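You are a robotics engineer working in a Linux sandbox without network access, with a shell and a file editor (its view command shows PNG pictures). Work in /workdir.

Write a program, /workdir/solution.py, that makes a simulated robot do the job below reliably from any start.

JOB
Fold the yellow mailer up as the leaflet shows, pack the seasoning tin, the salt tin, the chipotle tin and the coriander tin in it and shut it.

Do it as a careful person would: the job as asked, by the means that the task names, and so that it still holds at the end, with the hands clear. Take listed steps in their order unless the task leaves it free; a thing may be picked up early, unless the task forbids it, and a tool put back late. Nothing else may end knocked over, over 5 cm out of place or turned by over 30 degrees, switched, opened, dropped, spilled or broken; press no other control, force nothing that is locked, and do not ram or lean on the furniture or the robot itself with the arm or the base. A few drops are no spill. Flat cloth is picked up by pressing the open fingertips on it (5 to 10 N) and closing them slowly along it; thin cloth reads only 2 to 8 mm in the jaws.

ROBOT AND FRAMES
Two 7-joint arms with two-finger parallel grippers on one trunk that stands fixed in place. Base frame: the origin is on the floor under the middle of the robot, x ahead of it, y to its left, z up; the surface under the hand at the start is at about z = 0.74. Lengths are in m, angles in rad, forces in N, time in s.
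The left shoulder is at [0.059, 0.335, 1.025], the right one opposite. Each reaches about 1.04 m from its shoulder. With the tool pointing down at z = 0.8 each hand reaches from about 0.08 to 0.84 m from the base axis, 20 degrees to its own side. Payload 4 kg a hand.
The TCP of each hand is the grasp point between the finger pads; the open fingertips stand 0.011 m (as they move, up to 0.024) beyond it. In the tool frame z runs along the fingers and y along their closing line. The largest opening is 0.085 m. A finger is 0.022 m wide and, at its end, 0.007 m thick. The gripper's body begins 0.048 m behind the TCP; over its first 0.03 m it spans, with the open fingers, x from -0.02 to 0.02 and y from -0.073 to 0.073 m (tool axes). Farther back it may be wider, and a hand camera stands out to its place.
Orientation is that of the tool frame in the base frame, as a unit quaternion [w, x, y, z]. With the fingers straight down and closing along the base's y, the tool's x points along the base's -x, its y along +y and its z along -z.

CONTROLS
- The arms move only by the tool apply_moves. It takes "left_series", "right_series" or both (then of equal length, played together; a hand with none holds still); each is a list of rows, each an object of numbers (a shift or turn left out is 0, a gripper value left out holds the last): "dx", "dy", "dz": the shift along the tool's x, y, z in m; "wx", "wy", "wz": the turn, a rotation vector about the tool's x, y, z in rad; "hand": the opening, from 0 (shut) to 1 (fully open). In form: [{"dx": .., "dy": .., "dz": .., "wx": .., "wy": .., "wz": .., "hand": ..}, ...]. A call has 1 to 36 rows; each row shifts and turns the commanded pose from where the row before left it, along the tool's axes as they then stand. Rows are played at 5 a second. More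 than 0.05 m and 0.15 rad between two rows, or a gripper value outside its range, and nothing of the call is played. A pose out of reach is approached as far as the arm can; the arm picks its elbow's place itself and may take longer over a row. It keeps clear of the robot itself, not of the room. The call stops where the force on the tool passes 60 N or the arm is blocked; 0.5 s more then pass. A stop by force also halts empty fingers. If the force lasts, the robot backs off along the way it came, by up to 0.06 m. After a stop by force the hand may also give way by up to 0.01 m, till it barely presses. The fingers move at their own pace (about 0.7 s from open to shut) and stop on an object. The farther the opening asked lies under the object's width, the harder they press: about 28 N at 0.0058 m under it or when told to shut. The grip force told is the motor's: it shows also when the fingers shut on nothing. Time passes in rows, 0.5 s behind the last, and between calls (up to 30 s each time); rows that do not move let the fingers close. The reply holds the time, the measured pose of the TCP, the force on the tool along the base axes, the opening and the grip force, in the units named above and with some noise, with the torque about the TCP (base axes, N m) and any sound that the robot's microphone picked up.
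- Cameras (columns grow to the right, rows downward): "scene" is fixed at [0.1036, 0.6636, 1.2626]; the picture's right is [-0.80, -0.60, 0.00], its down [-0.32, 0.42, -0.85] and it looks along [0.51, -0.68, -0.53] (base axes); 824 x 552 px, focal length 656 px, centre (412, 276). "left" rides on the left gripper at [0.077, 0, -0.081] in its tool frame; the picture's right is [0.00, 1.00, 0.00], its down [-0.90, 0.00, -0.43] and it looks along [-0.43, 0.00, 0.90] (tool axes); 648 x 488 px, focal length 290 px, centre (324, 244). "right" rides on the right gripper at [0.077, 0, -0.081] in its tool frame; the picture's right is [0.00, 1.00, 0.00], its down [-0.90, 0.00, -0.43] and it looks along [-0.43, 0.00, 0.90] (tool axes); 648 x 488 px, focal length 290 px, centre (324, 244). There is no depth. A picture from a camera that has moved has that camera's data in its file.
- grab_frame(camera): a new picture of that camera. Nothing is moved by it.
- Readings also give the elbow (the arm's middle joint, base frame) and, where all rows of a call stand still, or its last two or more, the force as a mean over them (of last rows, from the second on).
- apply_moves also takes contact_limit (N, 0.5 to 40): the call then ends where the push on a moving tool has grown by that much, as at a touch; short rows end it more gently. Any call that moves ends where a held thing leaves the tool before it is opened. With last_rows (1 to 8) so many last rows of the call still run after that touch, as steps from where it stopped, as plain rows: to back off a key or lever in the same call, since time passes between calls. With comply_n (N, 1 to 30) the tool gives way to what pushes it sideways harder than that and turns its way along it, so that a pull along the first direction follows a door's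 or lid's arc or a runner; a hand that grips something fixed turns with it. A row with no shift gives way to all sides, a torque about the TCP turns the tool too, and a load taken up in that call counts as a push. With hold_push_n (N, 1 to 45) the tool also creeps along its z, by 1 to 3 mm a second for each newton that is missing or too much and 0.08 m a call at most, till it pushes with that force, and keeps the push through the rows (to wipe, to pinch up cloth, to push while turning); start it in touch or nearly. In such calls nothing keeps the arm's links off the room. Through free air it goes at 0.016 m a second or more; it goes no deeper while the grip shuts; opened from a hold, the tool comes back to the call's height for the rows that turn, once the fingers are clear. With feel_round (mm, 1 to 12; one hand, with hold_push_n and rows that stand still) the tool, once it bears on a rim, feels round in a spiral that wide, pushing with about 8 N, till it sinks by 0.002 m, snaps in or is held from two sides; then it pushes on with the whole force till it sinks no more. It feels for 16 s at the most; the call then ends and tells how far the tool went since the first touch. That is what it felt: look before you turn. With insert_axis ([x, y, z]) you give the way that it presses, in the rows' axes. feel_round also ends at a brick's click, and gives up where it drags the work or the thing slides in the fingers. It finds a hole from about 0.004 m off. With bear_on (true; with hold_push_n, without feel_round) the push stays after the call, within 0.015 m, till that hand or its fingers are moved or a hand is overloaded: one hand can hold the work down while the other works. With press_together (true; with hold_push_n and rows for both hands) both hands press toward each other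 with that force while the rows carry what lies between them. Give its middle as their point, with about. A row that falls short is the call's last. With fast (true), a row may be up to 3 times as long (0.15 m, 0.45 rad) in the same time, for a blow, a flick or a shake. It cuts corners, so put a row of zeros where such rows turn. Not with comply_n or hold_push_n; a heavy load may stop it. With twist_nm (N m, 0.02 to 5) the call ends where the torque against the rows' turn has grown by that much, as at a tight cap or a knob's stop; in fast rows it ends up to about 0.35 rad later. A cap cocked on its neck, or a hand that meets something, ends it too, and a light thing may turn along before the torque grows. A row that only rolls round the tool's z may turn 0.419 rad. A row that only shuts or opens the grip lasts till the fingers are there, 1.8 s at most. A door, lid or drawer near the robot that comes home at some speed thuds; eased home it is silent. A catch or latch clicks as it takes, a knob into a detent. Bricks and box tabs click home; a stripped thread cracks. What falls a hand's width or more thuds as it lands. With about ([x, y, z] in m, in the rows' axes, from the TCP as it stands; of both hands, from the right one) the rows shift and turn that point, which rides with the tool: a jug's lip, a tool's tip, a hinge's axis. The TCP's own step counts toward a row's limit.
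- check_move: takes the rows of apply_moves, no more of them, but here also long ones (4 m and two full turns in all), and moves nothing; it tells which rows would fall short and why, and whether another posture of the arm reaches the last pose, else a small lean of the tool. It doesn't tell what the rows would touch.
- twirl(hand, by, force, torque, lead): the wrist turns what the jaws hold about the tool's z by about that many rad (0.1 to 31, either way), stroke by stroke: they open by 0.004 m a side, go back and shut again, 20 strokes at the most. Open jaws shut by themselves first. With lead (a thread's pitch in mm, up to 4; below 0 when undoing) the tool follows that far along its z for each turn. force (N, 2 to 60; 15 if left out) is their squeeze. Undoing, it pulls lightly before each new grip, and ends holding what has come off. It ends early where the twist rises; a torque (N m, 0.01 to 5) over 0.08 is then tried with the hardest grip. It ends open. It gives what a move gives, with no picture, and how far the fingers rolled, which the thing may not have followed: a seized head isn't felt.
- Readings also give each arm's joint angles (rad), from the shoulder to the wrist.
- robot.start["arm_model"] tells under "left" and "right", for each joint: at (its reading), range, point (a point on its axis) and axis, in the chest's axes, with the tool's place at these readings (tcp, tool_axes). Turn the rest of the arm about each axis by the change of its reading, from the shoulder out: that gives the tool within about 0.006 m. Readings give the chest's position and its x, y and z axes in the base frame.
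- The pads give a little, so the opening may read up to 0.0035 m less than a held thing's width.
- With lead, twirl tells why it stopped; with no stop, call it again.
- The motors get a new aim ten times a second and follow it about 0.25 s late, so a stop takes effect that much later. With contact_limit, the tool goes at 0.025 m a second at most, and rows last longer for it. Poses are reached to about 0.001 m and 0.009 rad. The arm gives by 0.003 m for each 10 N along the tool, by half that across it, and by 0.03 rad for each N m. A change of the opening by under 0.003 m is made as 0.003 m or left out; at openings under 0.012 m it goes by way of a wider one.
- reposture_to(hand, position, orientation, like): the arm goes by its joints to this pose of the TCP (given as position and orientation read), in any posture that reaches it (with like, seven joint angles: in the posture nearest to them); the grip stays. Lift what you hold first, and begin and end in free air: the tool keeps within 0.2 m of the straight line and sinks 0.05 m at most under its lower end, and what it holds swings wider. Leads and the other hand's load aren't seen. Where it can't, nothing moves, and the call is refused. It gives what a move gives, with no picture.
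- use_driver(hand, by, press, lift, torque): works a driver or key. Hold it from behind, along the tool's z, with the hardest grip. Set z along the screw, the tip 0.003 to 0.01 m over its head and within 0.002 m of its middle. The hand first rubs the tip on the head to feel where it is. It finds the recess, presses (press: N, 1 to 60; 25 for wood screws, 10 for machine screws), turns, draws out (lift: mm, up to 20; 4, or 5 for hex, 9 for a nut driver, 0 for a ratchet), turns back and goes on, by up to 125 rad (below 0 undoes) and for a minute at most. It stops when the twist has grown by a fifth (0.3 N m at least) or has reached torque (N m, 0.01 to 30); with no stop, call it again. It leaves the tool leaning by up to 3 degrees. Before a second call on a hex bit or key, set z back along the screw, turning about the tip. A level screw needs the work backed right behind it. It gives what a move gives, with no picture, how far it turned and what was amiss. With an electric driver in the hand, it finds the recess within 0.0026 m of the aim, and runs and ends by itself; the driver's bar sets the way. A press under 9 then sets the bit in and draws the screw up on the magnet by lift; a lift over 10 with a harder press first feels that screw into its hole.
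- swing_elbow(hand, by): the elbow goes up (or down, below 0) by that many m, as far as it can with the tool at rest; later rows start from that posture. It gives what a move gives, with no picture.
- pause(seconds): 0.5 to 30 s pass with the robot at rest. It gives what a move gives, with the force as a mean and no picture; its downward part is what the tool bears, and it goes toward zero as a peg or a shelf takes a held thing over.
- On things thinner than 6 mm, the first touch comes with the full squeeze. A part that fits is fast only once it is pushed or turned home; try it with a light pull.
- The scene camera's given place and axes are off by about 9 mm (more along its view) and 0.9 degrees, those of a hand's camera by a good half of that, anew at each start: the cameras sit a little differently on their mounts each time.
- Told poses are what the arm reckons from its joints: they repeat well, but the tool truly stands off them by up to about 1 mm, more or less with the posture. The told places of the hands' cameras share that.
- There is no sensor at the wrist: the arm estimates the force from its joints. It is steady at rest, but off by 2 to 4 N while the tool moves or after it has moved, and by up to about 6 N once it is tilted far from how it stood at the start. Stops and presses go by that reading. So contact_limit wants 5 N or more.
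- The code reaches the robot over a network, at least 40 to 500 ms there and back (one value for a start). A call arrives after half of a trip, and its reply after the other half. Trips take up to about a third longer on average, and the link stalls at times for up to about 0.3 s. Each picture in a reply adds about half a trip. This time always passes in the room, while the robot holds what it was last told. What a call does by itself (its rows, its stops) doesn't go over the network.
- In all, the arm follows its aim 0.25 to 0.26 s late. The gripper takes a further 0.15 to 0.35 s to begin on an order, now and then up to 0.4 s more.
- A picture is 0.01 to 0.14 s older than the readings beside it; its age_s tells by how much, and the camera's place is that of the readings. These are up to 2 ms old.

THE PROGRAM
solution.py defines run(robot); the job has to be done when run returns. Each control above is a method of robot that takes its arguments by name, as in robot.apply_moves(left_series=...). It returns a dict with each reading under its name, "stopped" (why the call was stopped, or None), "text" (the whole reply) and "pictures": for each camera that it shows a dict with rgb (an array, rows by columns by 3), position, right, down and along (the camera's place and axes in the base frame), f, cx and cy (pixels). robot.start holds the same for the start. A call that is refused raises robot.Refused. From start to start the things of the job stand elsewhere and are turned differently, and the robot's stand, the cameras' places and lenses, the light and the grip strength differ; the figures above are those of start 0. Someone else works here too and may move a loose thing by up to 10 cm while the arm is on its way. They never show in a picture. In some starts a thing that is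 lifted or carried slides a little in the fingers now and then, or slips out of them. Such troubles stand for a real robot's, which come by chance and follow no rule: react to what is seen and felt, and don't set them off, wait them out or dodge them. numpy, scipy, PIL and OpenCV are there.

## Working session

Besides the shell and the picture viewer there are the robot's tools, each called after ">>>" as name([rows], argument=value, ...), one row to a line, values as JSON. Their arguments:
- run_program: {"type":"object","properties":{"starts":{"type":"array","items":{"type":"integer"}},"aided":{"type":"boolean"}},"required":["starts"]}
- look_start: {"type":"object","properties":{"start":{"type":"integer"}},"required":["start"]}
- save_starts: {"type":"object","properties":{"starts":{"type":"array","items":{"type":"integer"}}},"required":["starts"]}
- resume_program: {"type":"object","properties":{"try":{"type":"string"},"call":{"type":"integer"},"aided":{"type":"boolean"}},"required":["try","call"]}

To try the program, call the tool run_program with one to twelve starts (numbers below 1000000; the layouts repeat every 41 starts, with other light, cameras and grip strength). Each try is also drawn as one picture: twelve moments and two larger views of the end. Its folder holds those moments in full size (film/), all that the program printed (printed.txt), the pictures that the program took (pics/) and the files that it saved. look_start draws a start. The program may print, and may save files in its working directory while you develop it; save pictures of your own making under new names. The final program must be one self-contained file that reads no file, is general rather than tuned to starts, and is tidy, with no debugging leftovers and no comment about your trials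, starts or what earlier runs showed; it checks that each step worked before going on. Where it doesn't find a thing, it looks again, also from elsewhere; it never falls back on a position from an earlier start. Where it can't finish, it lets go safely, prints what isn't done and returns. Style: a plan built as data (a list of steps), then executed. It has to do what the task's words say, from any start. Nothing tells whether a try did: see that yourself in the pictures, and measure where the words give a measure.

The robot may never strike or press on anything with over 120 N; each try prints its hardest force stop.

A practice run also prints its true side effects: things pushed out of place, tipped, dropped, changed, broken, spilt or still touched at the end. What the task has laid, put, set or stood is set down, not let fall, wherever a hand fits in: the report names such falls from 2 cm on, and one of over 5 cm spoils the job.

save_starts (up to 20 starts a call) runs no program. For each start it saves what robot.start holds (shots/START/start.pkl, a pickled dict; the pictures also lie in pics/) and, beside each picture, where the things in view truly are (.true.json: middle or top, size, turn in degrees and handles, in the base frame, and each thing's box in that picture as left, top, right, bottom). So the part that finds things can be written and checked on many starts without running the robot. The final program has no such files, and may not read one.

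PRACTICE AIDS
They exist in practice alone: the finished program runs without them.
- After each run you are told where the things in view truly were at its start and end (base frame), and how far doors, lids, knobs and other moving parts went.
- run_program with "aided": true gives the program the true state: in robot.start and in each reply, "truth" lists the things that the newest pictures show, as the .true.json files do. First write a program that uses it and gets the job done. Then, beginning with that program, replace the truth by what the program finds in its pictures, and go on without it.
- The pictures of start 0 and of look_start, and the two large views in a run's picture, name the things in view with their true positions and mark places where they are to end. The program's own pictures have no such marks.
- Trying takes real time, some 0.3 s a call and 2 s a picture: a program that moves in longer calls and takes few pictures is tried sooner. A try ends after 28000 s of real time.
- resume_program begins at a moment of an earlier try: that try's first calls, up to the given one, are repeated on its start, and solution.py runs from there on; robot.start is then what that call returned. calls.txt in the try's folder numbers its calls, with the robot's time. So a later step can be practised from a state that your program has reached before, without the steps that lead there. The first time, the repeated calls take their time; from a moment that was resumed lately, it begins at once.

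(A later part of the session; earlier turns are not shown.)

>>> run_program(starts=[18,123,125,127,129,132,134,136,144,147,150,152], aided=true)

```text
start 18: the program ran to its end; ended at 1048 s after 517 calls; force stops 0; side effects: none; picture: runs/080_start18/film.png
truly, at the start (base frame, m): yellow mailer middle [0.409, -0.079, 0.741], turned -76.0 degrees; seasoning tin middle [0.445, 0.267, 0.749], turned 112.0 degrees; yellow mailer inside top [0.413, -0.078, 0.743], turned -76.0 degrees; salt tin middle [0.61, 0.122, 0.749], turned -163.0 degrees; chipotle tin middle [0.467, -0.474, 0.749], turned 69.0 degrees; coriander tin middle [0.462, -0.378, 0.749], turned -2.0 degrees; yellow mailer right inner wall middle [0.452, -0.256, 0.741], turned to -0.0 degrees (shut 90.0, open 0.0); yellow mailer left outer wall middle [0.381, 0.035, 0.741], turned to -0.0 degrees (shut 90.0, open 0.0); yellow mailer left wall top middle [0.374, 0.066, 0.741], turned to -0.0 degrees (shut 90.0, open 0.0); yellow mailer right wall top middle [0.445, -0.225, 0.741], turned to -0.0 degrees (shut 90.0, open 0.0); yellow mailer left inner wall middle [0.366, 0.097, 0.741], turned to -0.0 degrees (shut 90.0, open 0.0); yellow mailer left front ear middle [0.307, 0.006, 0.741], turned to -0.0 degrees (shut 90.0, open 0.0); yellow mailer left back ear middle [0.461, 0.044, 0.741], turned to 0.0 degrees (shut 90.0, open 0.0); yellow mailer right outer wall middle [0.437, -0.194, 0.741], turned to -0.0 degrees (shut 90.0, open 0.0); yellow mailer right back ear middle [0.512, -0.165, 0.741], turned to 0.0 degrees (shut 90.0, open 0.0); yellow mailer front wall middle [0.331, -0.098, 0.741], turned to 0.0 degrees (shut 90.0, open 0.0)
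truly, at the end (base frame, m): yellow mailer right wall top middle [0.471, -0.075, 0.799], turned to 94.1 degrees (shut 90.0, open 0.0); yellow mailer left wall top middle [0.465, 0.096, 0.799], turned to 91.6 degrees (shut 90.0, open 0.0); yellow mailer right outer wall middle [0.471, -0.078, 0.771], turned to 89.5 degrees (shut 90.0, open 0.0); yellow mailer left outer wall middle [0.465, 0.099, 0.771], turned to 89.5 degrees (shut 90.0, open 0.0); yellow mailer right lid wing middle [0.471, -0.065, 0.776], turned to 93.4 degrees (shut 90.0, open 0.0); yellow mailer left lid wing middle [0.466, 0.086, 0.776], turned to 93.0 degrees (shut 90.0, open 0.0); yellow mailer right inner wall middle [0.47, -0.071, 0.771], turned to 85.2 degrees (shut 90.0, open 0.0); yellow mailer left inner wall middle [0.465, 0.092, 0.771], turned to 87.7 degrees (shut 90.0, open 0.0); yellow mailer lid middle [0.468, 0.011, 0.797], turned to 91.4 degrees (shut 90.0, open 0.0); yellow mailer front wall middle [0.416, 0.009, 0.77], turned to 89.2 degrees (shut 90.0, open 0.0); yellow mailer tuck flap middle [0.419, 0.009, 0.769], turned to 88.1 degrees (shut 90.0, open 0.0); yellow mailer back wall middle [0.519, 0.012, 0.771], turned to 91.2 degrees (shut 90.0, open 0.0)
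truly, parts that move: yellow mailer right inner wall turns from 90 (shut) to 0 (open) degrees: -0 at the start, -0 to 109.8 on the way, 85.2 at the end; yellow mailer left outer wall turns from 90 (shut) to 0 (open) degrees: -0 at the start, -0 to 90.4 on the way, 89.5 at the end; yellow mailer left wall top turns from 90 (shut) to 0 (open) degrees: -0 at the start, -0.6 to 99.4 on the way, 91.6 at the end; yellow mailer right wall top turns from 90 (shut) to 0 (open) degrees: -0 at the start, -0.6 to 98.6 on the way, 94.1 at the end; yellow mailer left inner wall turns from 90 (shut) to 0 (open) degrees: -0 at the start, -0 to 108.9 on the way, 87.7 at the end; yellow mailer left front ear turns from 90 (shut) to 0 (open) degrees: -0 at the start, -27.8 to 150.1 on the way, 89.4 at the end; yellow mailer left back ear turns from 90 (shut) to 0 (open) degrees: 0 at the start, -28.1 to 147.3 on the way, 89.5 at the end; yellow mailer right outer wall turns from 90 (shut) to 0 (open) degrees: -0 at the start, -0 to 90.4 on the way, 89.5 at the end

start 123: the program ran to its end; ended at 919 s after 486 calls; force stops 0; side effects: none; picture: runs/080_start123/film.png
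truly, at the start (base frame, m): yellow mailer middle [0.487, 0.024, 0.741], turned -69.0 degrees; seasoning tin middle [0.431, 0.333, 0.749], turned -157.0 degrees; yellow mailer inside top [0.491, 0.025, 0.743], turned -69.0 degrees; salt tin middle [0.565, 0.308, 0.749], turned 136.0 degrees; chipotle tin middle [0.502, -0.334, 0.749], turned -171.0 degrees; coriander tin middle [0.654, -0.383, 0.749], turned -150.0 degrees; yellow mailer right inner wall middle [0.552, -0.146, 0.741], turned to -0.0 degrees (shut 90.0, open 0.0); yellow mailer right wall top middle [0.541, -0.116, 0.741], turned to -0.0 degrees (shut 90.0, open 0.0); yellow mailer right front ear middle [0.452, -0.105, 0.741], turned to -0.0 degrees (shut 90.0, open 0.0); yellow mailer right outer wall middle [0.529, -0.086, 0.741], turned to -0.0 degrees (shut 90.0, open 0.0); yellow mailer right back ear middle [0.599, -0.049, 0.741], turned to 0.0 degrees (shut 90.0, open 0.0); yellow mailer left wall top middle [0.434, 0.164, 0.741], turned to -0.0 degrees (shut 90.0, open 0.0); yellow mailer left outer wall middle [0.445, 0.133, 0.741], turned to -0.0 degrees (shut 90.0, open 0.0); yellow mailer left inner wall middle [0.422, 0.193, 0.741], turned to -0.0 degrees (shut 90.0, open 0.0); yellow mailer left front ear middle [0.375, 0.096, 0.741], turned to -0.0 degrees (shut 90.0, open 0.0); yellow mailer left back ear middle [0.523, 0.152, 0.741], turned to 0.0 degrees (shut 90.0, open 0.0)
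truly, at the end (base frame, m): yellow mailer right wall top middle [0.483, -0.069, 0.799], turned to 93.9 degrees (shut 90.0, open 0.0); yellow mailer left wall top middle [0.455, 0.1, 0.799], turned to 91.3 degrees (shut 90.0, open 0.0); yellow mailer right outer wall middle [0.483, -0.072, 0.771], turned to 89.5 degrees (shut 90.0, open 0.0); yellow mailer left outer wall middle [0.455, 0.103, 0.771], turned to 89.5 degrees (shut 90.0, open 0.0); yellow mailer right lid wing middle [0.482, -0.059, 0.776], turned to 93.8 degrees (shut 90.0, open 0.0); yellow mailer right inner wall middle [0.482, -0.065, 0.771], turned to 85.3 degrees (shut 90.0, open 0.0); yellow mailer left lid wing middle [0.458, 0.091, 0.776], turned to 93.3 degrees (shut 90.0, open 0.0); yellow mailer left inner wall middle [0.456, 0.096, 0.771], turned to 88.0 degrees (shut 90.0, open 0.0); yellow mailer lid middle [0.469, 0.016, 0.797], turned to 91.4 degrees (shut 90.0, open 0.0); yellow mailer front wall middle [0.418, 0.007, 0.77], turned to 89.2 degrees (shut 90.0, open 0.0); yellow mailer tuck flap middle [0.421, 0.008, 0.769], turned to 88.1 degrees (shut 90.0, open 0.0); yellow mailer back wall middle [0.519, 0.024, 0.771], turned to 91.2 degrees (shut 90.0, open 0.0)
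truly, parts that move: yellow mailer right inner wall turns from 90 (shut) to 0 (open) degrees: -0 at the start, -0 to 110.3 on the way, 85.3 at the end; yellow mailer right wall top turns from 90 (shut) to 0 (open) degrees: -0 at the start, -0.5 to 98.3 on the way, 93.9 at the end; yellow mailer right front ear turns from 90 (shut) to 0 (open) degrees: -0 at the start, -28.6 to 149.1 on the way, 89.4 at the end; yellow mailer right outer wall turns from 90 (shut) to 0 (open) degrees: -0 at the start, -0 to 90.4 on the way, 89.5 at the end; yellow mailer right back ear turns from 90 (shut) to 0 (open) degrees: 0 at the start, -31 to 143 on the way, 89.4 at the end; yellow mailer left wall top turns from 90 (shut) to 0 (open) degrees: -0 at the start, -0.6 to 99 on the way, 91.3 at the end; yellow mailer left outer wall turns from 90 (shut) to 0 (open) degrees: -0 at the start, -0 to 90.5 on the way, 89.5 at the end; yellow mailer left inner wall turns from 90 (shut) to 0 (open) degrees: -0 at the start, -0 to 106.7 on the way, 88 at the end

start 125: the program ran to its end; ended at 947 s after 486 calls; force stops 0; side effects: none; picture: runs/080_start125/film.png
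truly, at the start (base frame, m): yellow mailer middle [0.41, -0.113, 0.741], turned -114.0 degrees; seasoning tin middle [0.591, 0.117, 0.749], turned -10.0 degrees; yellow mailer inside top [0.414, -0.114, 0.743], turned -114.0 degrees; salt tin middle [0.607, 0.02, 0.749], turned -146.0 degrees; chipotle tin middle [0.459, -0.425, 0.749], turned 79.0 degrees; coriander tin middle [0.596, -0.369, 0.749], turned -147.0 degrees; yellow mailer right lid wing middle [0.516, -0.267, 0.741], turned to 0.0 degrees (shut 90.0, open 0.0); yellow mailer right back ear middle [0.439, -0.243, 0.741], turned to 0.0 degrees (shut 90.0, open 0.0); yellow mailer right inner wall middle [0.336, -0.279, 0.741], turned to -0.0 degrees (shut 90.0, open 0.0); yellow mailer right wall top middle [0.349, -0.25, 0.741], turned to -0.0 degrees (shut 90.0, open 0.0); yellow mailer right outer wall middle [0.362, -0.22, 0.741], turned to -0.0 degrees (shut 90.0, open 0.0); yellow mailer lid middle [0.556, -0.177, 0.741], turned to -0.0 degrees (shut 90.0, open 0.0); yellow mailer tuck flap middle [0.624, -0.208, 0.741], turned to -0.0 degrees (shut 90.0, open 0.0); yellow mailer back wall middle [0.484, -0.145, 0.741], turned to -0.0 degrees (shut 90.0, open 0.0); yellow mailer right front ear middle [0.294, -0.179, 0.741], turned to -0.0 degrees (shut 90.0, open 0.0); yellow mailer left lid wing middle [0.596, -0.088, 0.741], turned to 0.0 degrees (shut 90.0, open 0.0)
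truly, at the end (base frame, m): yellow mailer right wall top middle [0.439, -0.077, 0.799], turned to 93.9 degrees (shut 90.0, open 0.0); yellow mailer left wall top middle [0.445, 0.093, 0.799], turned to 91.0 degrees (shut 90.0, open 0.0); yellow mailer right outer wall middle [0.439, -0.08, 0.771], turned to 89.5 degrees (shut 90.0, open 0.0); yellow mailer left outer wall middle [0.445, 0.097, 0.771], turned to 89.5 degrees (shut 90.0, open 0.0); yellow mailer right lid wing middle [0.44, -0.067, 0.776], turned to 93.7 degrees (shut 90.0, open 0.0); yellow mailer right inner wall middle [0.439, -0.073, 0.771], turned to 85.3 degrees (shut 90.0, open 0.0); yellow mailer left lid wing middle [0.446, 0.084, 0.776], turned to 93.7 degrees (shut 90.0, open 0.0); yellow mailer left inner wall middle [0.445, 0.09, 0.771], turned to 88.3 degrees (shut 90.0, open 0.0); yellow mailer lid middle [0.442, 0.008, 0.797], turned to 91.5 degrees (shut 90.0, open 0.0); yellow mailer front wall middle [0.39, 0.01, 0.77], turned to 89.3 degrees (shut 90.0, open 0.0); yellow mailer tuck flap middle [0.393, 0.01, 0.769], turned to 88.0 degrees (shut 90.0, open 0.0); yellow mailer back wall middle [0.493, 0.006, 0.771], turned to 91.1 degrees (shut 90.0, open 0.0)
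truly, parts that move: yellow mailer right lid wing turns from 90 (shut) to 0 (open) degrees: 0 at the start, -2.3 to 121.3 on the way, 93.7 at the end; yellow mailer right back ear turns from 90 (shut) to 0 (open) degrees: 0 at the start, -28.4 to 144.8 on the way, 89.5 at the end; yellow mailer right inner wall turns from 90 (shut) to 0 (open) degrees: -0 at the start, -0 to 110.3 on the way, 85.3 at the end; yellow mailer right wall top turns from 90 (shut) to 0 (open) degrees: -0 at the start, -0.6 to 98.1 on the way, 93.9 at the end; yellow mailer right outer wall turns from 90 (shut) to 0 (open) degrees: -0 at the start, -0 to 90.5 on the way, 89.5 at the end; yellow mailer lid turns from 90 (shut) to 0 (open) degrees: -0 at the start, -0.4 to 91.5 on the way, 91.5 at the end; yellow mailer tuck flap turns from 90 (shut) to 0 (open) degrees: -0 at the start, -0 to 114.8 on the way, 88 at the end; yellow mailer back wall turns from 90 (shut) to 0 (open) degrees: -0 at the start, -0 to 148.5 on the way, 91.1 at the end

start 127: the program ran to its end; ended at 927 s after 528 calls; force stops 0; side effects: none; picture: runs/080_start127/film.png
truly, at the start (base frame, m): yellow mailer middle [0.323, 0.076, 0.741], turned -101.0 degrees; seasoning tin middle [0.401, 0.327, 0.749], turned 63.0 degrees; yellow mailer inside top [0.326, 0.075, 0.743], turned -101.0 degrees; salt tin middle [0.527, 0.253, 0.749], turned -177.0 degrees; chipotle tin middle [0.326, -0.233, 0.749], turned 168.0 degrees; coriander tin middle [0.52, -0.125, 0.749], turned -82.0 degrees; yellow mailer right lid wing middle [0.462, -0.05, 0.741], turned to 0.0 degrees (shut 90.0, open 0.0); yellow mailer right back ear middle [0.381, -0.044, 0.741], turned to 0.0 degrees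 (shut 90.0, open 0.0); yellow mailer left back ear middle [0.42, 0.167, 0.741], turned to 0.0 degrees (shut 90.0, open 0.0); yellow mailer left inner wall middle [0.356, 0.254, 0.741], turned to -0.0 degrees (shut 90.0, open 0.0); yellow mailer lid middle [0.479, 0.047, 0.741], turned to -0.0 degrees (shut 90.0, open 0.0); yellow mailer left wall top middle [0.35, 0.223, 0.741], turned to -0.0 degrees (shut 90.0, open 0.0); yellow mailer left lid wing middle [0.498, 0.143, 0.741], turned to 0.0 degrees (shut 90.0, open 0.0); yellow mailer back wall middle [0.402, 0.061, 0.741], turned to -0.0 degrees (shut 90.0, open 0.0); yellow mailer tuck flap middle [0.553, 0.033, 0.741], turned to -0.0 degrees (shut 90.0, open 0.0); yellow mailer left outer wall middle [0.344, 0.191, 0.741], turned to -0.0 degrees (shut 90.0, open 0.0)
truly, at the end (base frame, m): yellow mailer middle [0.435, -0.001, 0.741], turned -88.0 degrees; yellow mailer left wall top middle [0.432, 0.084, 0.799], turned to 91.1 degrees (shut 90.0, open 0.0); yellow mailer right wall top middle [0.438, -0.086, 0.799], turned to 90.9 degrees (shut 90.0, open 0.0); yellow mailer left outer wall middle [0.432, 0.087, 0.771], turned to 89.5 degrees (shut 90.0, open 0.0); yellow mailer right outer wall middle [0.438, -0.09, 0.771], turned to 89.5 degrees (shut 90.0, open 0.0); yellow mailer left lid wing middle [0.434, 0.074, 0.776], turned to 93.6 degrees (shut 90.0, open 0.0); yellow mailer left inner wall middle [0.433, 0.08, 0.771], turned to 88.2 degrees (shut 90.0, open 0.0); yellow mailer right lid wing middle [0.439, -0.077, 0.776], turned to 93.7 degrees (shut 90.0, open 0.0); yellow mailer right inner wall middle [0.438, -0.083, 0.771], turned to 88.4 degrees (shut 90.0, open 0.0); yellow mailer lid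 middle [0.436, -0.001, 0.797], turned to 91.5 degrees (shut 90.0, open 0.0); yellow mailer front wall middle [0.384, -0.003, 0.77], turned to 89.3 degrees (shut 90.0, open 0.0); yellow mailer tuck flap middle [0.387, -0.003, 0.769], turned to 88.0 degrees (shut 90.0, open 0.0); yellow mailer back wall middle [0.486, 0.0, 0.771], turned to 91.2 degrees (shut 90.0, open 0.0); leaflet middle [0.716, 0.084, 0.873], turned -97.0 degrees
truly, parts that move: yellow mailer right lid wing turns from 90 (shut) to 0 (open) degrees: 0 at the start, -4.6 to 116 on the way, 93.7 at the end; yellow mailer right back ear turns from 90 (shut) to 0 (open) degrees: 0 at the start, -33.8 to 147.7 on the way, 89.4 at the end; yellow mailer left back ear turns from 90 (shut) to 0 (open) degrees: 0 at the start, -33.8 to 144.8 on the way, 89.4 at the end; yellow mailer left inner wall turns from 90 (shut) to 0 (open) degrees: -0 at the start, -0 to 109.2 on the way, 88.2 at the end; yellow mailer lid turns from 90 (shut) to 0 (open) degrees: -0 at the start, -0 to 91.5 on the way, 91.5 at the end; yellow mailer left wall top turns from 90 (shut) to 0 (open) degrees: -0 at the start, -0.6 to 99.4 on the way, 91.1 at the end; yellow mailer left lid wing turns from 90 (shut) to 0 (open) degrees: 0 at the start, 0 to 115.1 on the way, 93.6 at the end; yellow mailer back wall turns from 90 (shut) to 0 (open) degrees: -0 at the start, -0 to 149.8 on the way, 91.2 at the end

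start 129: the program ran to its end; ended at 921 s after 524 calls; force stops 0; side effects: none; picture: runs/080_start129/film.png
truly, at the start (base frame, m): yellow mailer middle [0.559, -0.001, 0.741], turned 178.0 degrees; seasoning tin middle [0.461, 0.31, 0.749], turned -59.0 degrees; yellow mailer inside top [0.559, -0.005, 0.743], turned 178.0 degrees; salt tin middle [0.562, 0.187, 0.749], turned -41.0 degrees; chipotle tin middle [0.419, -0.258, 0.749], turned -89.0 degrees; coriander tin middle [0.573, -0.34, 0.749], turned 158.0 degrees; yellow mailer right front ear middle [0.454, 0.082, 0.741], turned to -0.0 degrees (shut 90.0, open 0.0); yellow mailer front wall middle [0.562, 0.08, 0.741], turned to 0.0 degrees (shut 90.0, open 0.0); yellow mailer right lid wing middle [0.455, -0.157, 0.741], turned to 0.0 degrees (shut 90.0, open 0.0); yellow mailer right back ear middle [0.449, -0.076, 0.741], turned to 0.0 degrees (shut 90.0, open 0.0); yellow mailer lid middle [0.553, -0.16, 0.741], turned to -0.0 degrees (shut 90.0, open 0.0); yellow mailer back wall middle [0.556, -0.081, 0.741], turned to -0.0 degrees (shut 90.0, open 0.0); yellow mailer tuck flap middle [0.551, -0.235, 0.741], turned to -0.0 degrees (shut 90.0, open 0.0); yellow mailer right outer wall middle [0.441, 0.003, 0.741], turned to -0.0 degrees (shut 90.0, open 0.0); yellow mailer right wall top middle [0.409, 0.005, 0.741], turned to -0.0 degrees (shut 90.0, open 0.0); yellow mailer left front ear middle [0.669, 0.075, 0.741], turned to -0.0 degrees (shut 90.0, open 0.0)
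truly, at the end (base frame, m): yellow mailer left wall top middle [0.466, 0.101, 0.799], turned to 91.6 degrees (shut 90.0, open 0.0); yellow mailer right wall top middle [0.463, -0.069, 0.799], turned to 91.6 degrees (shut 90.0, open 0.0); yellow mailer left outer wall middle [0.467, 0.105, 0.771], turned to 89.5 degrees (shut 90.0, open 0.0); yellow mailer right outer wall middle [0.462, -0.072, 0.771], turned to 89.5 degrees (shut 90.0, open 0.0); yellow mailer left lid wing middle [0.467, 0.092, 0.776], turned to 93.9 degrees (shut 90.0, open 0.0); yellow mailer left inner wall middle [0.466, 0.098, 0.771], turned to 87.7 degrees (shut 90.0, open 0.0); yellow mailer right lid wing middle [0.464, -0.059, 0.776], turned to 93.8 degrees (shut 90.0, open 0.0); yellow mailer right inner wall middle [0.463, -0.065, 0.771], turned to 87.7 degrees (shut 90.0, open 0.0); yellow mailer lid middle [0.465, 0.016, 0.797], turned to 91.5 degrees (shut 90.0, open 0.0); yellow mailer front wall middle [0.413, 0.017, 0.77], turned to 89.3 degrees (shut 90.0, open 0.0); yellow mailer tuck flap middle [0.416, 0.017, 0.769], turned to 88.0 degrees (shut 90.0, open 0.0); yellow mailer back wall middle [0.515, 0.015, 0.771], turned to 91.2 degrees (shut 90.0, open 0.0)
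truly, parts that move: yellow mailer right front ear turns from 90 (shut) to 0 (open) degrees: -0 at the start, -27.7 to 148.3 on the way, 89.4 at the end; yellow mailer front wall turns from 90 (shut) to 0 (open) degrees: 0 at the start, 0 to 148.2 on the way, 89.3 at the end; yellow mailer right lid wing turns from 90 (shut) to 0 (open) degrees: 0 at the start, -5.5 to 118.1 on the way, 93.8 at the end; yellow mailer right back ear turns from 90 (shut) to 0 (open) degrees: 0 at the start, -30.9 to 144.4 on the way, 89.4 at the end; yellow mailer lid turns from 90 (shut) to 0 (open) degrees: -0 at the start, -0.1 to 91.5 on the way, 91.5 at the end; yellow mailer back wall turns from 90 (shut) to 0 (open) degrees: -0 at the start, -0.1 to 149.1 on the way, 91.2 at the end; yellow mailer tuck flap turns from 90 (shut) to 0 (open) degrees: -0 at the start, -0 to 112.1 on the way, 88 at the end; yellow mailer right outer wall turns from 90 (shut) to 0 (open) degrees: -0 at the start, -0.1 to 90.4 on the way, 89.5 at the end

start 132: the program ran to its end; ended at 1081 s after 554 calls; force stops 0; side effects: none; picture: runs/080_start132/film.png
truly, at the start (base frame, m): yellow mailer middle [0.535, -0.05, 0.741], turned -27.0 degrees; seasoning tin middle [0.478, 0.291, 0.749], turned 118.0 degrees; yellow mailer inside top [0.537, -0.047, 0.743], turned -27.0 degrees; salt tin middle [0.587, 0.275, 0.749], turned 63.0 degrees; chipotle tin middle [0.349, -0.459, 0.749], turned -110.0 degrees; coriander tin middle [0.547, -0.231, 0.749], turned 165.0 degrees; yellow mailer front wall middle [0.499, -0.122, 0.741], turned to 0.0 degrees (shut 90.0, open 0.0); yellow mailer left lid wing middle [0.52, 0.136, 0.741], turned to 0.0 degrees (shut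 90.0, open 0.0); yellow mailer right front ear middle [0.595, -0.169, 0.741], turned to -0.0 degrees (shut 90.0, open 0.0); yellow mailer left back ear middle [0.475, 0.069, 0.741], turned to 0.0 degrees (shut 90.0, open 0.0); yellow mailer tuck flap middle [0.641, 0.159, 0.741], turned to -0.0 degrees (shut 90.0, open 0.0); yellow mailer left front ear middle [0.404, -0.072, 0.741], turned to -0.0 degrees (shut 90.0, open 0.0); yellow mailer lid middle [0.607, 0.092, 0.741], turned to -0.0 degrees (shut 90.0, open 0.0); yellow mailer right outer wall middle [0.64, -0.104, 0.741], turned to -0.0 degrees (shut 90.0, open 0.0); yellow mailer right wall top middle [0.669, -0.118, 0.741], turned to -0.0 degrees (shut 90.0, open 0.0); yellow mailer right inner wall middle [0.697, -0.132, 0.741], turned to -0.0 degrees (shut 90.0, open 0.0)
truly, at the end (base frame, m): yellow mailer right wall top middle [0.47, -0.072, 0.799], turned to 93.9 degrees (shut 90.0, open 0.0); yellow mailer left wall top middle [0.459, 0.098, 0.799], turned to 93.9 degrees (shut 90.0, open 0.0); yellow mailer right outer wall middle [0.47, -0.075, 0.771], turned to 89.5 degrees (shut 90.0, open 0.0); yellow mailer left outer wall middle [0.459, 0.102, 0.771], turned to 89.5 degrees (shut 90.0, open 0.0); yellow mailer right lid wing middle [0.471, -0.062, 0.776], turned to 93.9 degrees (shut 90.0, open 0.0); yellow mailer right inner wall middle [0.47, -0.068, 0.771], turned to 85.4 degrees (shut 90.0, open 0.0); yellow mailer left lid wing middle [0.461, 0.089, 0.776], turned to 93.7 degrees (shut 90.0, open 0.0); yellow mailer left inner wall middle [0.459, 0.095, 0.771], turned to 85.4 degrees (shut 90.0, open 0.0); yellow mailer lid middle [0.465, 0.013, 0.797], turned to 91.4 degrees (shut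 90.0, open 0.0); yellow mailer front wall middle [0.413, 0.01, 0.77], turned to 89.2 degrees (shut 90.0, open 0.0); yellow mailer tuck flap middle [0.416, 0.01, 0.769], turned to 88.1 degrees (shut 90.0, open 0.0); yellow mailer back wall middle [0.515, 0.017, 0.771], turned to 91.2 degrees (shut 90.0, open 0.0)
truly, parts that move: yellow mailer front wall turns from 90 (shut) to 0 (open) degrees: 0 at the start, 0 to 147.7 on the way, 89.2 at the end; yellow mailer left lid wing turns from 90 (shut) to 0 (open) degrees: 0 at the start, 0 to 114.7 on the way, 93.7 at the end; yellow mailer right front ear turns from 90 (shut) to 0 (open) degrees: -0 at the start, -26.2 to 148.9 on the way, 89.4 at the end; yellow mailer left back ear turns from 90 (shut) to 0 (open) degrees: 0 at the start, -29.2 to 145.9 on the way, 89.5 at the end; yellow mailer tuck flap turns from 90 (shut) to 0 (open) degrees: -0 at the start, -0 to 118.3 on the way, 88.1 at the end; yellow mailer left front ear turns from 90 (shut) to 0 (open) degrees: -0 at the start, -26.2 to 149.2 on the way, 89.4 at the end; yellow mailer lid turns from 90 (shut) to 0 (open) degrees: -0 at the start, -0.1 to 91.4 on the way, 91.4 at the end; yellow mailer right outer wall turns from 90 (shut) to 0 (open) degrees: -0 at the start, -0 to 90.5 on the way, 89.5 at the end

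start 134: the program ran to its end; ended at 1144 s after 651 calls; force stops 0; side effects: none; picture: runs/080_start134/film.png
truly, at the start (base frame, m): yellow mailer middle [0.376, 0.036, 0.741], turned -41.0 degrees; seasoning tin middle [0.325, 0.393, 0.749], turned 85.0 degrees; yellow mailer inside top [0.379, 0.039, 0.743], turned -41.0 degrees; salt tin middle [0.299, 0.287, 0.749], turned -135.0 degrees; chipotle tin middle [0.323, -0.211, 0.749], turned 7.0 degrees; coriander tin middle [0.478, -0.184, 0.749], turned 120.0 degrees; yellow mailer right inner wall middle [0.514, -0.083, 0.741], turned to -0.0 degrees (shut 90.0, open 0.0); yellow mailer right wall top middle [0.49, -0.062, 0.741], turned to -0.0 degrees (shut 90.0, open 0.0); yellow mailer right outer wall middle [0.465, -0.041, 0.741], turned to -0.0 degrees (shut 90.0, open 0.0); yellow mailer right front ear middle [0.406, -0.094, 0.741], turned to -0.0 degrees (shut 90.0, open 0.0); yellow mailer right back ear middle [0.509, 0.026, 0.741], turned to 0.0 degrees (shut 90.0, open 0.0); yellow mailer left lid wing middle [0.407, 0.221, 0.741], turned to 0.0 degrees (shut 90.0, open 0.0); yellow mailer tuck flap middle [0.53, 0.213, 0.741], turned to -0.0 degrees (shut 90.0, open 0.0); yellow mailer right lid wing middle [0.555, 0.093, 0.741], turned to 0.0 degrees (shut 90.0, open 0.0); yellow mailer lid middle [0.481, 0.157, 0.741], turned to -0.0 degrees (shut 90.0, open 0.0); yellow mailer front wall middle [0.324, -0.025, 0.741], turned to 0.0 degrees (shut 90.0, open 0.0)
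truly, at the end (base frame, m): yellow mailer right wall top middle [0.455, -0.082, 0.799], turned to 93.0 degrees (shut 90.0, open 0.0); yellow mailer left wall top middle [0.449, 0.088, 0.799], turned to 93.1 degrees (shut 90.0, open 0.0); yellow mailer right outer wall middle [0.456, -0.086, 0.771], turned to 89.5 degrees (shut 90.0, open 0.0); yellow mailer left outer wall middle [0.449, 0.091, 0.771], turned to 89.5 degrees (shut 90.0, open 0.0); yellow mailer right lid wing middle [0.456, -0.073, 0.776], turned to 93.7 degrees (shut 90.0, open 0.0); yellow mailer right inner wall middle [0.455, -0.079, 0.771], turned to 86.3 degrees (shut 90.0, open 0.0); yellow mailer left lid wing middle [0.45, 0.078, 0.776], turned to 93.8 degrees (shut 90.0, open 0.0); yellow mailer left inner wall middle [0.449, 0.084, 0.771], turned to 86.2 degrees (shut 90.0, open 0.0); yellow mailer lid middle [0.453, 0.003, 0.797], turned to 91.4 degrees (shut 90.0, open 0.0); yellow mailer front wall middle [0.4, 0.001, 0.77], turned to 89.2 degrees (shut 90.0, open 0.0); yellow mailer tuck flap middle [0.403, 0.001, 0.769], turned to 88.1 degrees (shut 90.0, open 0.0); yellow mailer back wall middle [0.503, 0.005, 0.771], turned to 91.2 degrees (shut 90.0, open 0.0); leaflet middle [0.749, 0.115, 0.873], turned -103.0 degrees
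truly, parts that move: yellow mailer right inner wall turns from 90 (shut) to 0 (open) degrees: -0 at the start, -0 to 109.8 on the way, 86.3 at the end; yellow mailer right wall top turns from 90 (shut) to 0 (open) degrees: -0 at the start, -0.7 to 99.2 on the way, 93 at the end; yellow mailer right outer wall turns from 90 (shut) to 0 (open) degrees: -0 at the start, -0 to 90.4 on the way, 89.5 at the end; yellow mailer right front ear turns from 90 (shut) to 0 (open) degrees: -0 at the start, -27.8 to 146.4 on the way, 89.4 at the end; yellow mailer right back ear turns from 90 (shut) to 0 (open) degrees: 0 at the start, -39.1 to 147.1 on the way, 89.5 at the end; yellow mailer left lid wing turns from 90 (shut) to 0 (open) degrees: 0 at the start, 0 to 120 on the way, 93.8 at the end; yellow mailer tuck flap turns from 90 (shut) to 0 (open) degrees: -0 at the start, -0 to 117.9 on the way, 88.1 at the end; yellow mailer right lid wing turns from 90 (shut) to 0 (open) degrees: 0 at the start, -3.5 to 114.2 on the way, 93.7 at the end

start 136: the program ran to its end; ended at 1105 s after 526 calls; force stops 0; side effects: none; picture: runs/080_start136/film.png
truly, at the start (base frame, m): yellow mailer middle [0.526, -0.062, 0.741], turned -45.0 degrees; seasoning tin middle [0.487, 0.344, 0.749], turned -60.0 degrees; yellow mailer inside top [0.529, -0.059, 0.743], turned -45.0 degrees; salt tin middle [0.694, 0.291, 0.749], turned -67.0 degrees; chipotle tin middle [0.658, -0.295, 0.749], turned 121.0 degrees; coriander tin middle [0.445, -0.335, 0.749], turned 159.0 degrees; yellow mailer left lid wing middle [0.569, 0.121, 0.741], turned to 0.0 degrees (shut 90.0, open 0.0); yellow mailer right front ear middle [0.546, -0.193, 0.741], turned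 to -0.0 degrees (shut 90.0, open 0.0); yellow mailer tuck flap middle [0.692, 0.105, 0.741], turned to -0.0 degrees (shut 90.0, open 0.0); yellow mailer left back ear middle [0.506, 0.07, 0.741], turned to 0.0 degrees (shut 90.0, open 0.0); yellow mailer front wall middle [0.47, -0.119, 0.741], turned to 0.0 degrees (shut 90.0, open 0.0); yellow mailer lid middle [0.639, 0.051, 0.741], turned to -0.0 degrees (shut 90.0, open 0.0); yellow mailer right outer wall middle [0.609, -0.145, 0.741], turned to -0.0 degrees (shut 90.0, open 0.0); yellow mailer right wall top middle [0.632, -0.167, 0.741], turned to -0.0 degrees (shut 90.0, open 0.0); yellow mailer right inner wall middle [0.655, -0.19, 0.741], turned to -0.0 degrees (shut 90.0, open 0.0); yellow mailer left inner wall middle [0.397, 0.066, 0.741], turned to -0.0 degrees (shut 90.0, open 0.0)
truly, at the end (base frame, m): yellow mailer middle [0.51, 0.009, 0.741], turned -80.0 degrees; yellow mailer left wall top middle [0.495, 0.093, 0.799], turned to 91.2 degrees (shut 90.0, open 0.0); yellow mailer right wall top middle [0.525, -0.075, 0.799], turned to 90.5 degrees (shut 90.0, open 0.0); yellow mailer left outer wall middle [0.495, 0.096, 0.771], turned to 89.5 degrees (shut 90.0, open 0.0); yellow mailer right outer wall middle [0.526, -0.078, 0.771], turned to 89.5 degrees (shut 90.0, open 0.0); yellow mailer left lid wing middle [0.498, 0.084, 0.776], turned to 93.2 degrees (shut 90.0, open 0.0); yellow mailer right lid wing middle [0.525, -0.065, 0.776], turned to 93.8 degrees (shut 90.0, open 0.0); yellow mailer left inner wall middle [0.496, 0.089, 0.771], turned to 88.1 degrees (shut 90.0, open 0.0); yellow mailer right inner wall middle [0.525, -0.071, 0.771], turned to 88.7 degrees (shut 90.0, open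 0.0); yellow mailer lid middle [0.511, 0.009, 0.797], turned to 91.5 degrees (shut 90.0, open 0.0); yellow mailer tuck flap middle [0.462, 0.0, 0.77], turned to 88.0 degrees (shut 90.0, open 0.0); yellow mailer front wall middle [0.459, 0.0, 0.77], turned to 89.5 degrees (shut 90.0, open 0.0); yellow mailer back wall middle [0.561, 0.018, 0.771], turned to 90.9 degrees (shut 90.0, open 0.0)
truly, parts that move: yellow mailer left lid wing turns from 90 (shut) to 0 (open) degrees: 0 at the start, 0 to 114.7 on the way, 93.2 at the end; yellow mailer right front ear turns from 90 (shut) to 0 (open) degrees: -0 at the start, -27.8 to 146.8 on the way, 89.4 at the end; yellow mailer tuck flap turns from 90 (shut) to 0 (open) degrees: -0 at the start, -0 to 125 on the way, 88 at the end; yellow mailer left back ear turns from 90 (shut) to 0 (open) degrees: 0 at the start, -28.8 to 146 on the way, 89.4 at the end; yellow mailer front wall turns from 90 (shut) to 0 (open) degrees: 0 at the start, 0 to 148.4 on the way, 89.5 at the end; yellow mailer lid turns from 90 (shut) to 0 (open) degrees: -0 at the start, -0 to 91.5 on the way, 91.5 at the end; yellow mailer right outer wall turns from 90 (shut) to 0 (open) degrees: -0 at the start, -0.1 to 90.4 on the way, 89.5 at the end; yellow mailer right wall top turns from 90 (shut) to 0 (open) degrees: -0 at the start, -0.9 to 98 on the way, 90.5 at the end

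start 144: the program ran to its end; ended at 917 s after 520 calls; force stops 0; side effects: none; picture: runs/080_start144/film.png
truly, at the start (base frame, m): yellow mailer middle [0.379, 0.004, 0.741], turned -96.0 degrees; seasoning tin middle [0.28, 0.157, 0.749], turned -41.0 degrees; yellow mailer inside top [0.383, 0.004, 0.743], turned -96.0 degrees; salt tin middle [0.543, 0.194, 0.749], turned -37.0 degrees; chipotle tin middle [0.502, -0.299, 0.749], turned -99.0 degrees; coriander tin middle [0.562, -0.433, 0.749], turned 160.0 degrees; yellow mailer right inner wall middle [0.36, -0.176, 0.741], turned to -0.0 degrees (shut 90.0, open 0.0); yellow mailer right back ear middle [0.447, -0.111, 0.741], turned to 0.0 degrees (shut 90.0, open 0.0); yellow mailer right lid wing middle [0.528, -0.111, 0.741], turned to 0.0 degrees (shut 90.0, open 0.0); yellow mailer right wall top middle [0.363, -0.145, 0.741], turned to -0.0 degrees (shut 90.0, open 0.0); yellow mailer right outer wall middle [0.367, -0.113, 0.741], turned to -0.0 degrees (shut 90.0, open 0.0); yellow mailer left back ear middle [0.47, 0.102, 0.741], turned to 0.0 degrees (shut 90.0, open 0.0); yellow mailer left outer wall middle [0.392, 0.121, 0.741], turned to -0.0 degrees (shut 90.0, open 0.0); yellow mailer left wall top middle [0.396, 0.153, 0.741], turned to -0.0 degrees (shut 90.0, open 0.0); yellow mailer back wall middle [0.46, -0.005, 0.741], turned to -0.0 degrees (shut 90.0, open 0.0); yellow mailer left lid wing middle [0.549, 0.084, 0.741], turned to 0.0 degrees (shut 90.0, open 0.0)
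truly, at the end (base frame, m): yellow mailer left wall top middle [0.457, 0.088, 0.799], turned to 94.1 degrees (shut 90.0, open 0.0); yellow mailer right wall top middle [0.478, -0.081, 0.799], turned to 93.9 degrees (shut 90.0, open 0.0); yellow mailer left outer wall middle [0.457, 0.091, 0.771], turned to 89.5 degrees (shut 90.0, open 0.0); yellow mailer right outer wall middle [0.478, -0.085, 0.771], turned to 89.5 degrees (shut 90.0, open 0.0); yellow mailer left lid wing middle [0.46, 0.078, 0.776], turned to 93.5 degrees (shut 90.0, open 0.0); yellow mailer right lid wing middle [0.478, -0.072, 0.776], turned to 94.0 degrees (shut 90.0, open 0.0); yellow mailer left inner wall middle [0.458, 0.084, 0.771], turned to 85.2 degrees (shut 90.0, open 0.0); yellow mailer right inner wall middle [0.478, -0.078, 0.771], turned to 85.4 degrees (shut 90.0, open 0.0); yellow mailer lid middle [0.468, 0.003, 0.797], turned to 91.5 degrees (shut 90.0, open 0.0); yellow mailer front wall middle [0.416, -0.003, 0.77], turned to 89.4 degrees (shut 90.0, open 0.0); yellow mailer tuck flap middle [0.419, -0.003, 0.77], turned to 88.0 degrees (shut 90.0, open 0.0); yellow mailer back wall middle [0.518, 0.009, 0.771], turned to 91.0 degrees (shut 90.0, open 0.0); leaflet middle [0.764, 0.014, 0.873], turned -91.0 degrees
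truly, parts that move: yellow mailer right inner wall turns from 90 (shut) to 0 (open) degrees: -0 at the start, -0 to 109.2 on the way, 85.4 at the end; yellow mailer right back ear turns from 90 (shut) to 0 (open) degrees: 0 at the start, -30 to 146 on the way, 89.5 at the end; yellow mailer right lid wing turns from 90 (shut) to 0 (open) degrees: 0 at the start, -5.7 to 122.3 on the way, 94 at the end; yellow mailer right wall top turns from 90 (shut) to 0 (open) degrees: -0 at the start, -1 to 99 on the way, 93.9 at the end; yellow mailer right outer wall turns from 90 (shut) to 0 (open) degrees: -0 at the start, -0 to 90.4 on the way, 89.5 at the end; yellow mailer left back ear turns from 90 (shut) to 0 (open) degrees: 0 at the start, -30 to 148.5 on the way, 89.5 at the end; yellow mailer left outer wall turns from 90 (shut) to 0 (open) degrees: -0 at the start, -0 to 90.4 on the way, 89.5 at the end; yellow mailer left wall top turns from 90 (shut) to 0 (open) degrees: -0 at the start, -0.6 to 98.5 on the way, 94.1 at the end

start 147: the program ran to its end; ended at 1046 s after 571 calls; force stops 0; side effects: none; picture: runs/080_start147/film.png
truly, at the start (base frame, m): yellow mailer middle [0.469, -0.079, 0.741], turned 69.0 degrees; seasoning tin middle [0.293, 0.283, 0.749], turned 101.0 degrees; yellow mailer inside top [0.465, -0.078, 0.743], turned 69.0 degrees; salt tin middle [0.469, 0.238, 0.749], turned -176.0 degrees; chipotle tin middle [0.331, -0.404, 0.749], turned 129.0 degrees; coriander tin middle [0.25, -0.268, 0.749], turned 126.0 degrees; yellow mailer right inner wall middle [0.536, 0.089, 0.741], turned to -0.0 degrees (shut 90.0, open 0.0); yellow mailer right wall top middle [0.524, 0.06, 0.741], turned to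 -0.0 degrees (shut 90.0, open 0.0); yellow mailer right outer wall middle [0.512, 0.03, 0.741], turned to -0.0 degrees (shut 90.0, open 0.0); yellow mailer right back ear middle [0.435, 0.049, 0.741], turned to 0.0 degrees (shut 90.0, open 0.0); yellow mailer right lid wing middle [0.356, 0.07, 0.741], turned to 0.0 degrees (shut 90.0, open 0.0); yellow mailer right front ear middle [0.582, -0.008, 0.741], turned to -0.0 degrees (shut 90.0, open 0.0); yellow mailer left front ear middle [0.503, -0.208, 0.741], turned to -0.0 degrees (shut 90.0, open 0.0); yellow mailer left wall top middle [0.414, -0.219, 0.741], turned to -0.0 degrees (shut 90.0, open 0.0); yellow mailer left inner wall middle [0.403, -0.248, 0.741], turned to -0.0 degrees (shut 90.0, open 0.0); yellow mailer left outer wall middle [0.426, -0.189, 0.741], turned to -0.0 degrees (shut 90.0, open 0.0)
truly, at the end (base frame, m): yellow mailer left wall top middle [0.458, 0.087, 0.799], turned to 94.0 degrees (shut 90.0, open 0.0); yellow mailer right wall top middle [0.473, -0.083, 0.799], turned to 90.8 degrees (shut 90.0, open 0.0); yellow mailer left outer wall middle [0.458, 0.09, 0.771], turned to 89.5 degrees (shut 90.0, open 0.0); yellow mailer right outer wall middle [0.473, -0.086, 0.771], turned to 89.5 degrees (shut 90.0, open 0.0); yellow mailer left lid wing middle [0.46, 0.077, 0.776], turned to 93.5 degrees (shut 90.0, open 0.0); yellow mailer left inner wall middle [0.458, 0.083, 0.771], turned to 85.3 degrees (shut 90.0, open 0.0); yellow mailer right lid wing middle [0.473, -0.073, 0.776], turned to 93.9 degrees (shut 90.0, open 0.0); yellow mailer right inner wall middle [0.472, -0.079, 0.771], turned to 88.5 degrees (shut 90.0, open 0.0); yellow mailer lid middle [0.465, 0.002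, 0.797], turned to 91.4 degrees (shut 90.0, open 0.0); yellow mailer front wall middle [0.413, -0.003, 0.77], turned to 89.2 degrees (shut 90.0, open 0.0); yellow mailer tuck flap middle [0.416, -0.002, 0.769], turned to 88.1 degrees (shut 90.0, open 0.0); yellow mailer back wall middle [0.516, 0.006, 0.771], turned to 91.2 degrees (shut 90.0, open 0.0); leaflet middle [0.807, -0.012, 0.873], turned -93.0 degrees
truly, parts that move: yellow mailer right inner wall turns from 90 (shut) to 0 (open) degrees: -0 at the start, -0 to 109.7 on the way, 88.5 at the end; yellow mailer right wall top turns from 90 (shut) to 0 (open) degrees: -0 at the start, -0.8 to 98.7 on the way, 90.8 at the end; yellow mailer right outer wall turns from 90 (shut) to 0 (open) degrees: -0 at the start, -0.1 to 90.4 on the way, 89.5 at the end; yellow mailer right back ear turns from 90 (shut) to 0 (open) degrees: 0 at the start, -31.9 to 144.5 on the way, 89.4 at the end; yellow mailer right lid wing turns from 90 (shut) to 0 (open) degrees: 0 at the start, -3.6 to 114.7 on the way, 93.9 at the end; yellow mailer right front ear turns from 90 (shut) to 0 (open) degrees: -0 at the start, -27.8 to 146.4 on the way, 89.4 at the end; yellow mailer left front ear turns from 90 (shut) to 0 (open) degrees: -0 at the start, -27.8 to 150 on the way, 89.4 at the end; yellow mailer left wall top turns from 90 (shut) to 0 (open) degrees: -0 at the start, -0.6 to 99.6 on the way, 94 at the end

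start 150: the program ran to its end; ended at 1024 s after 485 calls; force stops 0; side effects: none; picture: runs/080_start150/film.png
truly, at the start (base frame, m): yellow mailer middle [0.475, -0.144, 0.741], turned -109.0 degrees; seasoning tin middle [0.412, 0.164, 0.749], turned -41.0 degrees; yellow mailer inside top [0.478, -0.145, 0.743], turned -109.0 degrees; salt tin middle [0.665, 0.001, 0.749], turned -46.0 degrees; chipotle tin middle [0.579, -0.366, 0.749], turned 98.0 degrees; coriander tin middle [0.488, -0.391, 0.749], turned -78.0 degrees; yellow mailer left front ear middle [0.434, -0.017, 0.741], turned to -0.0 degrees (shut 90.0, open 0.0); yellow mailer right inner wall middle [0.416, -0.316, 0.741], turned to -0.0 degrees (shut 90.0, open 0.0); yellow mailer right back ear middle [0.515, -0.271, 0.741], turned to 0.0 degrees (shut 90.0, open 0.0); yellow mailer front wall middle [0.399, -0.118, 0.741], turned to 0.0 degrees (shut 90.0, open 0.0); yellow mailer left outer wall middle [0.512, -0.033, 0.741], turned to -0.0 degrees (shut 90.0, open 0.0); yellow mailer left wall top middle [0.523, -0.002, 0.741], turned to -0.0 degrees (shut 90.0, open 0.0); yellow mailer right wall top middle [0.426, -0.286, 0.741], turned to -0.0 degrees (shut 90.0, open 0.0); yellow mailer right lid wing middle [0.594, -0.288, 0.741], turned to 0.0 degrees (shut 90.0, open 0.0); yellow mailer left inner wall middle [0.533, 0.028, 0.741], turned to -0.0 degrees (shut 90.0, open 0.0); yellow mailer right outer wall middle [0.437, -0.255, 0.741], turned to -0.0 degrees (shut 90.0, open 0.0)
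truly, at the end (base frame, m): yellow mailer left wall top middle [0.46, 0.097, 0.799], turned to 91.1 degrees (shut 90.0, open 0.0); yellow mailer right wall top middle [0.466, -0.074, 0.799], turned to 90.7 degrees (shut 90.0, open 0.0); yellow mailer left outer wall middle [0.46, 0.1, 0.771], turned to 89.5 degrees (shut 90.0, open 0.0); yellow mailer right outer wall middle [0.466, -0.077, 0.771], turned to 89.5 degrees (shut 90.0, open 0.0); yellow mailer right lid wing middle [0.467, -0.064, 0.776], turned to 93.8 degrees (shut 90.0, open 0.0); yellow mailer left lid wing middle [0.462, 0.087, 0.776], turned to 93.9 degrees (shut 90.0, open 0.0); yellow mailer right inner wall middle [0.466, -0.07, 0.771], turned to 88.6 degrees (shut 90.0, open 0.0); yellow mailer left inner wall middle [0.46, 0.093, 0.771], turned to 88.1 degrees (shut 90.0, open 0.0); yellow mailer lid middle [0.463, 0.011, 0.797], turned to 91.4 degrees (shut 90.0, open 0.0); yellow mailer front wall middle [0.411, 0.01, 0.77], turned to 89.2 degrees (shut 90.0, open 0.0); yellow mailer tuck flap middle [0.414, 0.01, 0.769], turned to 88.1 degrees (shut 90.0, open 0.0); yellow mailer back wall middle [0.514, 0.013, 0.771], turned to 91.2 degrees (shut 90.0, open 0.0)
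truly, parts that move: yellow mailer left front ear turns from 90 (shut) to 0 (open) degrees: -0 at the start, -27.8 to 147 on the way, 89.4 at the end; yellow mailer right inner wall turns from 90 (shut) to 0 (open) degrees: -0 at the start, -0 to 106 on the way, 88.6 at the end; yellow mailer right back ear turns from 90 (shut) to 0 (open) degrees: 0 at the start, -28.3 to 142.7 on the way, 89.4 at the end; yellow mailer front wall turns from 90 (shut) to 0 (open) degrees: 0 at the start, 0 to 148.5 on the way, 89.2 at the end; yellow mailer left outer wall turns from 90 (shut) to 0 (open) degrees: -0 at the start, -0 to 90.4 on the way, 89.5 at the end; yellow mailer left wall top turns from 90 (shut) to 0 (open) degrees: -0 at the start, -0.6 to 98.7 on the way, 91.1 at the end; yellow mailer right wall top turns from 90 (shut) to 0 (open) degrees: -0 at the start, -0.8 to 97.2 on the way, 90.7 at the end; yellow mailer right lid wing turns from 90 (shut) to 0 (open) degrees: 0 at the start, -5.2 to 121.5 on the way, 93.8 at the end

start 152: the program ran to its end; ended at 930 s after 468 calls; force stops 0; side effects: none; picture: runs/080_start152/film.png
truly, at the start (base frame, m): yellow mailer middle [0.464, 0.014, 0.741], turned -109.0 degrees; seasoning tin middle [0.616, 0.315, 0.749], turned -35.0 degrees; yellow mailer inside top [0.468, 0.012, 0.743], turned -109.0 degrees; salt tin middle [0.709, 0.343, 0.749], turned 148.0 degrees; chipotle tin middle [0.483, -0.267, 0.749], turned 17.0 degrees; coriander tin middle [0.63, -0.232, 0.749], turned -157.0 degrees; yellow mailer left inner wall middle [0.524, 0.185, 0.741], turned to -0.0 degrees (shut 90.0, open 0.0); yellow mailer left wall top middle [0.514, 0.155, 0.741], turned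 to -0.0 degrees (shut 90.0, open 0.0); yellow mailer left outer wall middle [0.503, 0.125, 0.741], turned to -0.0 degrees (shut 90.0, open 0.0); yellow mailer left front ear middle [0.425, 0.141, 0.741], turned to -0.0 degrees (shut 90.0, open 0.0); yellow mailer left back ear middle [0.574, 0.089, 0.741], turned to 0.0 degrees (shut 90.0, open 0.0); yellow mailer right back ear middle [0.503, -0.114, 0.741], turned to 0.0 degrees (shut 90.0, open 0.0); yellow mailer right lid wing middle [0.582, -0.132, 0.741], turned to 0.0 degrees (shut 90.0, open 0.0); yellow mailer right outer wall middle [0.425, -0.097, 0.741], turned to -0.0 degrees (shut 90.0, open 0.0); yellow mailer right wall top middle [0.414, -0.128, 0.741], turned to -0.0 degrees (shut 90.0, open 0.0); yellow mailer right inner wall middle [0.404, -0.157, 0.741], turned to -0.0 degrees (shut 90.0, open 0.0)
truly, at the end (base frame, m): yellow mailer left wall top middle [0.469, 0.1, 0.799], turned to 94.1 degrees (shut 90.0, open 0.0); yellow mailer right wall top middle [0.467, -0.071, 0.799], turned to 94.0 degrees (shut 90.0, open 0.0); yellow mailer left outer wall middle [0.469, 0.103, 0.771], turned to 89.5 degrees (shut 90.0, open 0.0); yellow mailer right outer wall middle [0.467, -0.074, 0.771], turned to 89.5 degrees (shut 90.0, open 0.0); yellow mailer left lid wing middle [0.47, 0.09, 0.776], turned to 93.2 degrees (shut 90.0, open 0.0); yellow mailer left inner wall middle [0.469, 0.096, 0.771], turned to 85.2 degrees (shut 90.0, open 0.0); yellow mailer right lid wing middle [0.468, -0.061, 0.776], turned to 93.4 degrees (shut 90.0, open 0.0); yellow mailer right inner wall middle [0.467, -0.067, 0.771], turned to 85.3 degrees (shut 90.0, open 0.0); yellow mailer lid middle [0.468, 0.015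, 0.797], turned to 91.4 degrees (shut 90.0, open 0.0); yellow mailer front wall middle [0.416, 0.015, 0.77], turned to 89.2 degrees (shut 90.0, open 0.0); yellow mailer tuck flap middle [0.419, 0.015, 0.769], turned to 88.2 degrees (shut 90.0, open 0.0); yellow mailer back wall middle [0.519, 0.014, 0.771], turned to 91.3 degrees (shut 90.0, open 0.0)
truly, parts that move: yellow mailer left inner wall turns from 90 (shut) to 0 (open) degrees: -0 at the start, -0 to 103.3 on the way, 85.2 at the end; yellow mailer left wall top turns from 90 (shut) to 0 (open) degrees: -0 at the start, -0.7 to 98.4 on the way, 94.1 at the end; yellow mailer left outer wall turns from 90 (shut) to 0 (open) degrees: -0 at the start, -0 to 90.5 on the way, 89.5 at the end; yellow mailer left front ear turns from 90 (shut) to 0 (open) degrees: -0 at the start, -26.6 to 147.2 on the way, 89.4 at the end; yellow mailer left back ear turns from 90 (shut) to 0 (open) degrees: 0 at the start, -30.6 to 145.5 on the way, 89.5 at the end; yellow mailer right back ear turns from 90 (shut) to 0 (open) degrees: 0 at the start, -30.6 to 141.5 on the way, 89.4 at the end; yellow mailer right lid wing turns from 90 (shut) to 0 (open) degrees: 0 at the start, -5.4 to 115.5 on the way, 93.4 at the end; yellow mailer right outer wall turns from 90 (shut) to 0 (open) degrees: -0 at the start, -0 to 90.4 on the way, 89.5 at the end
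```

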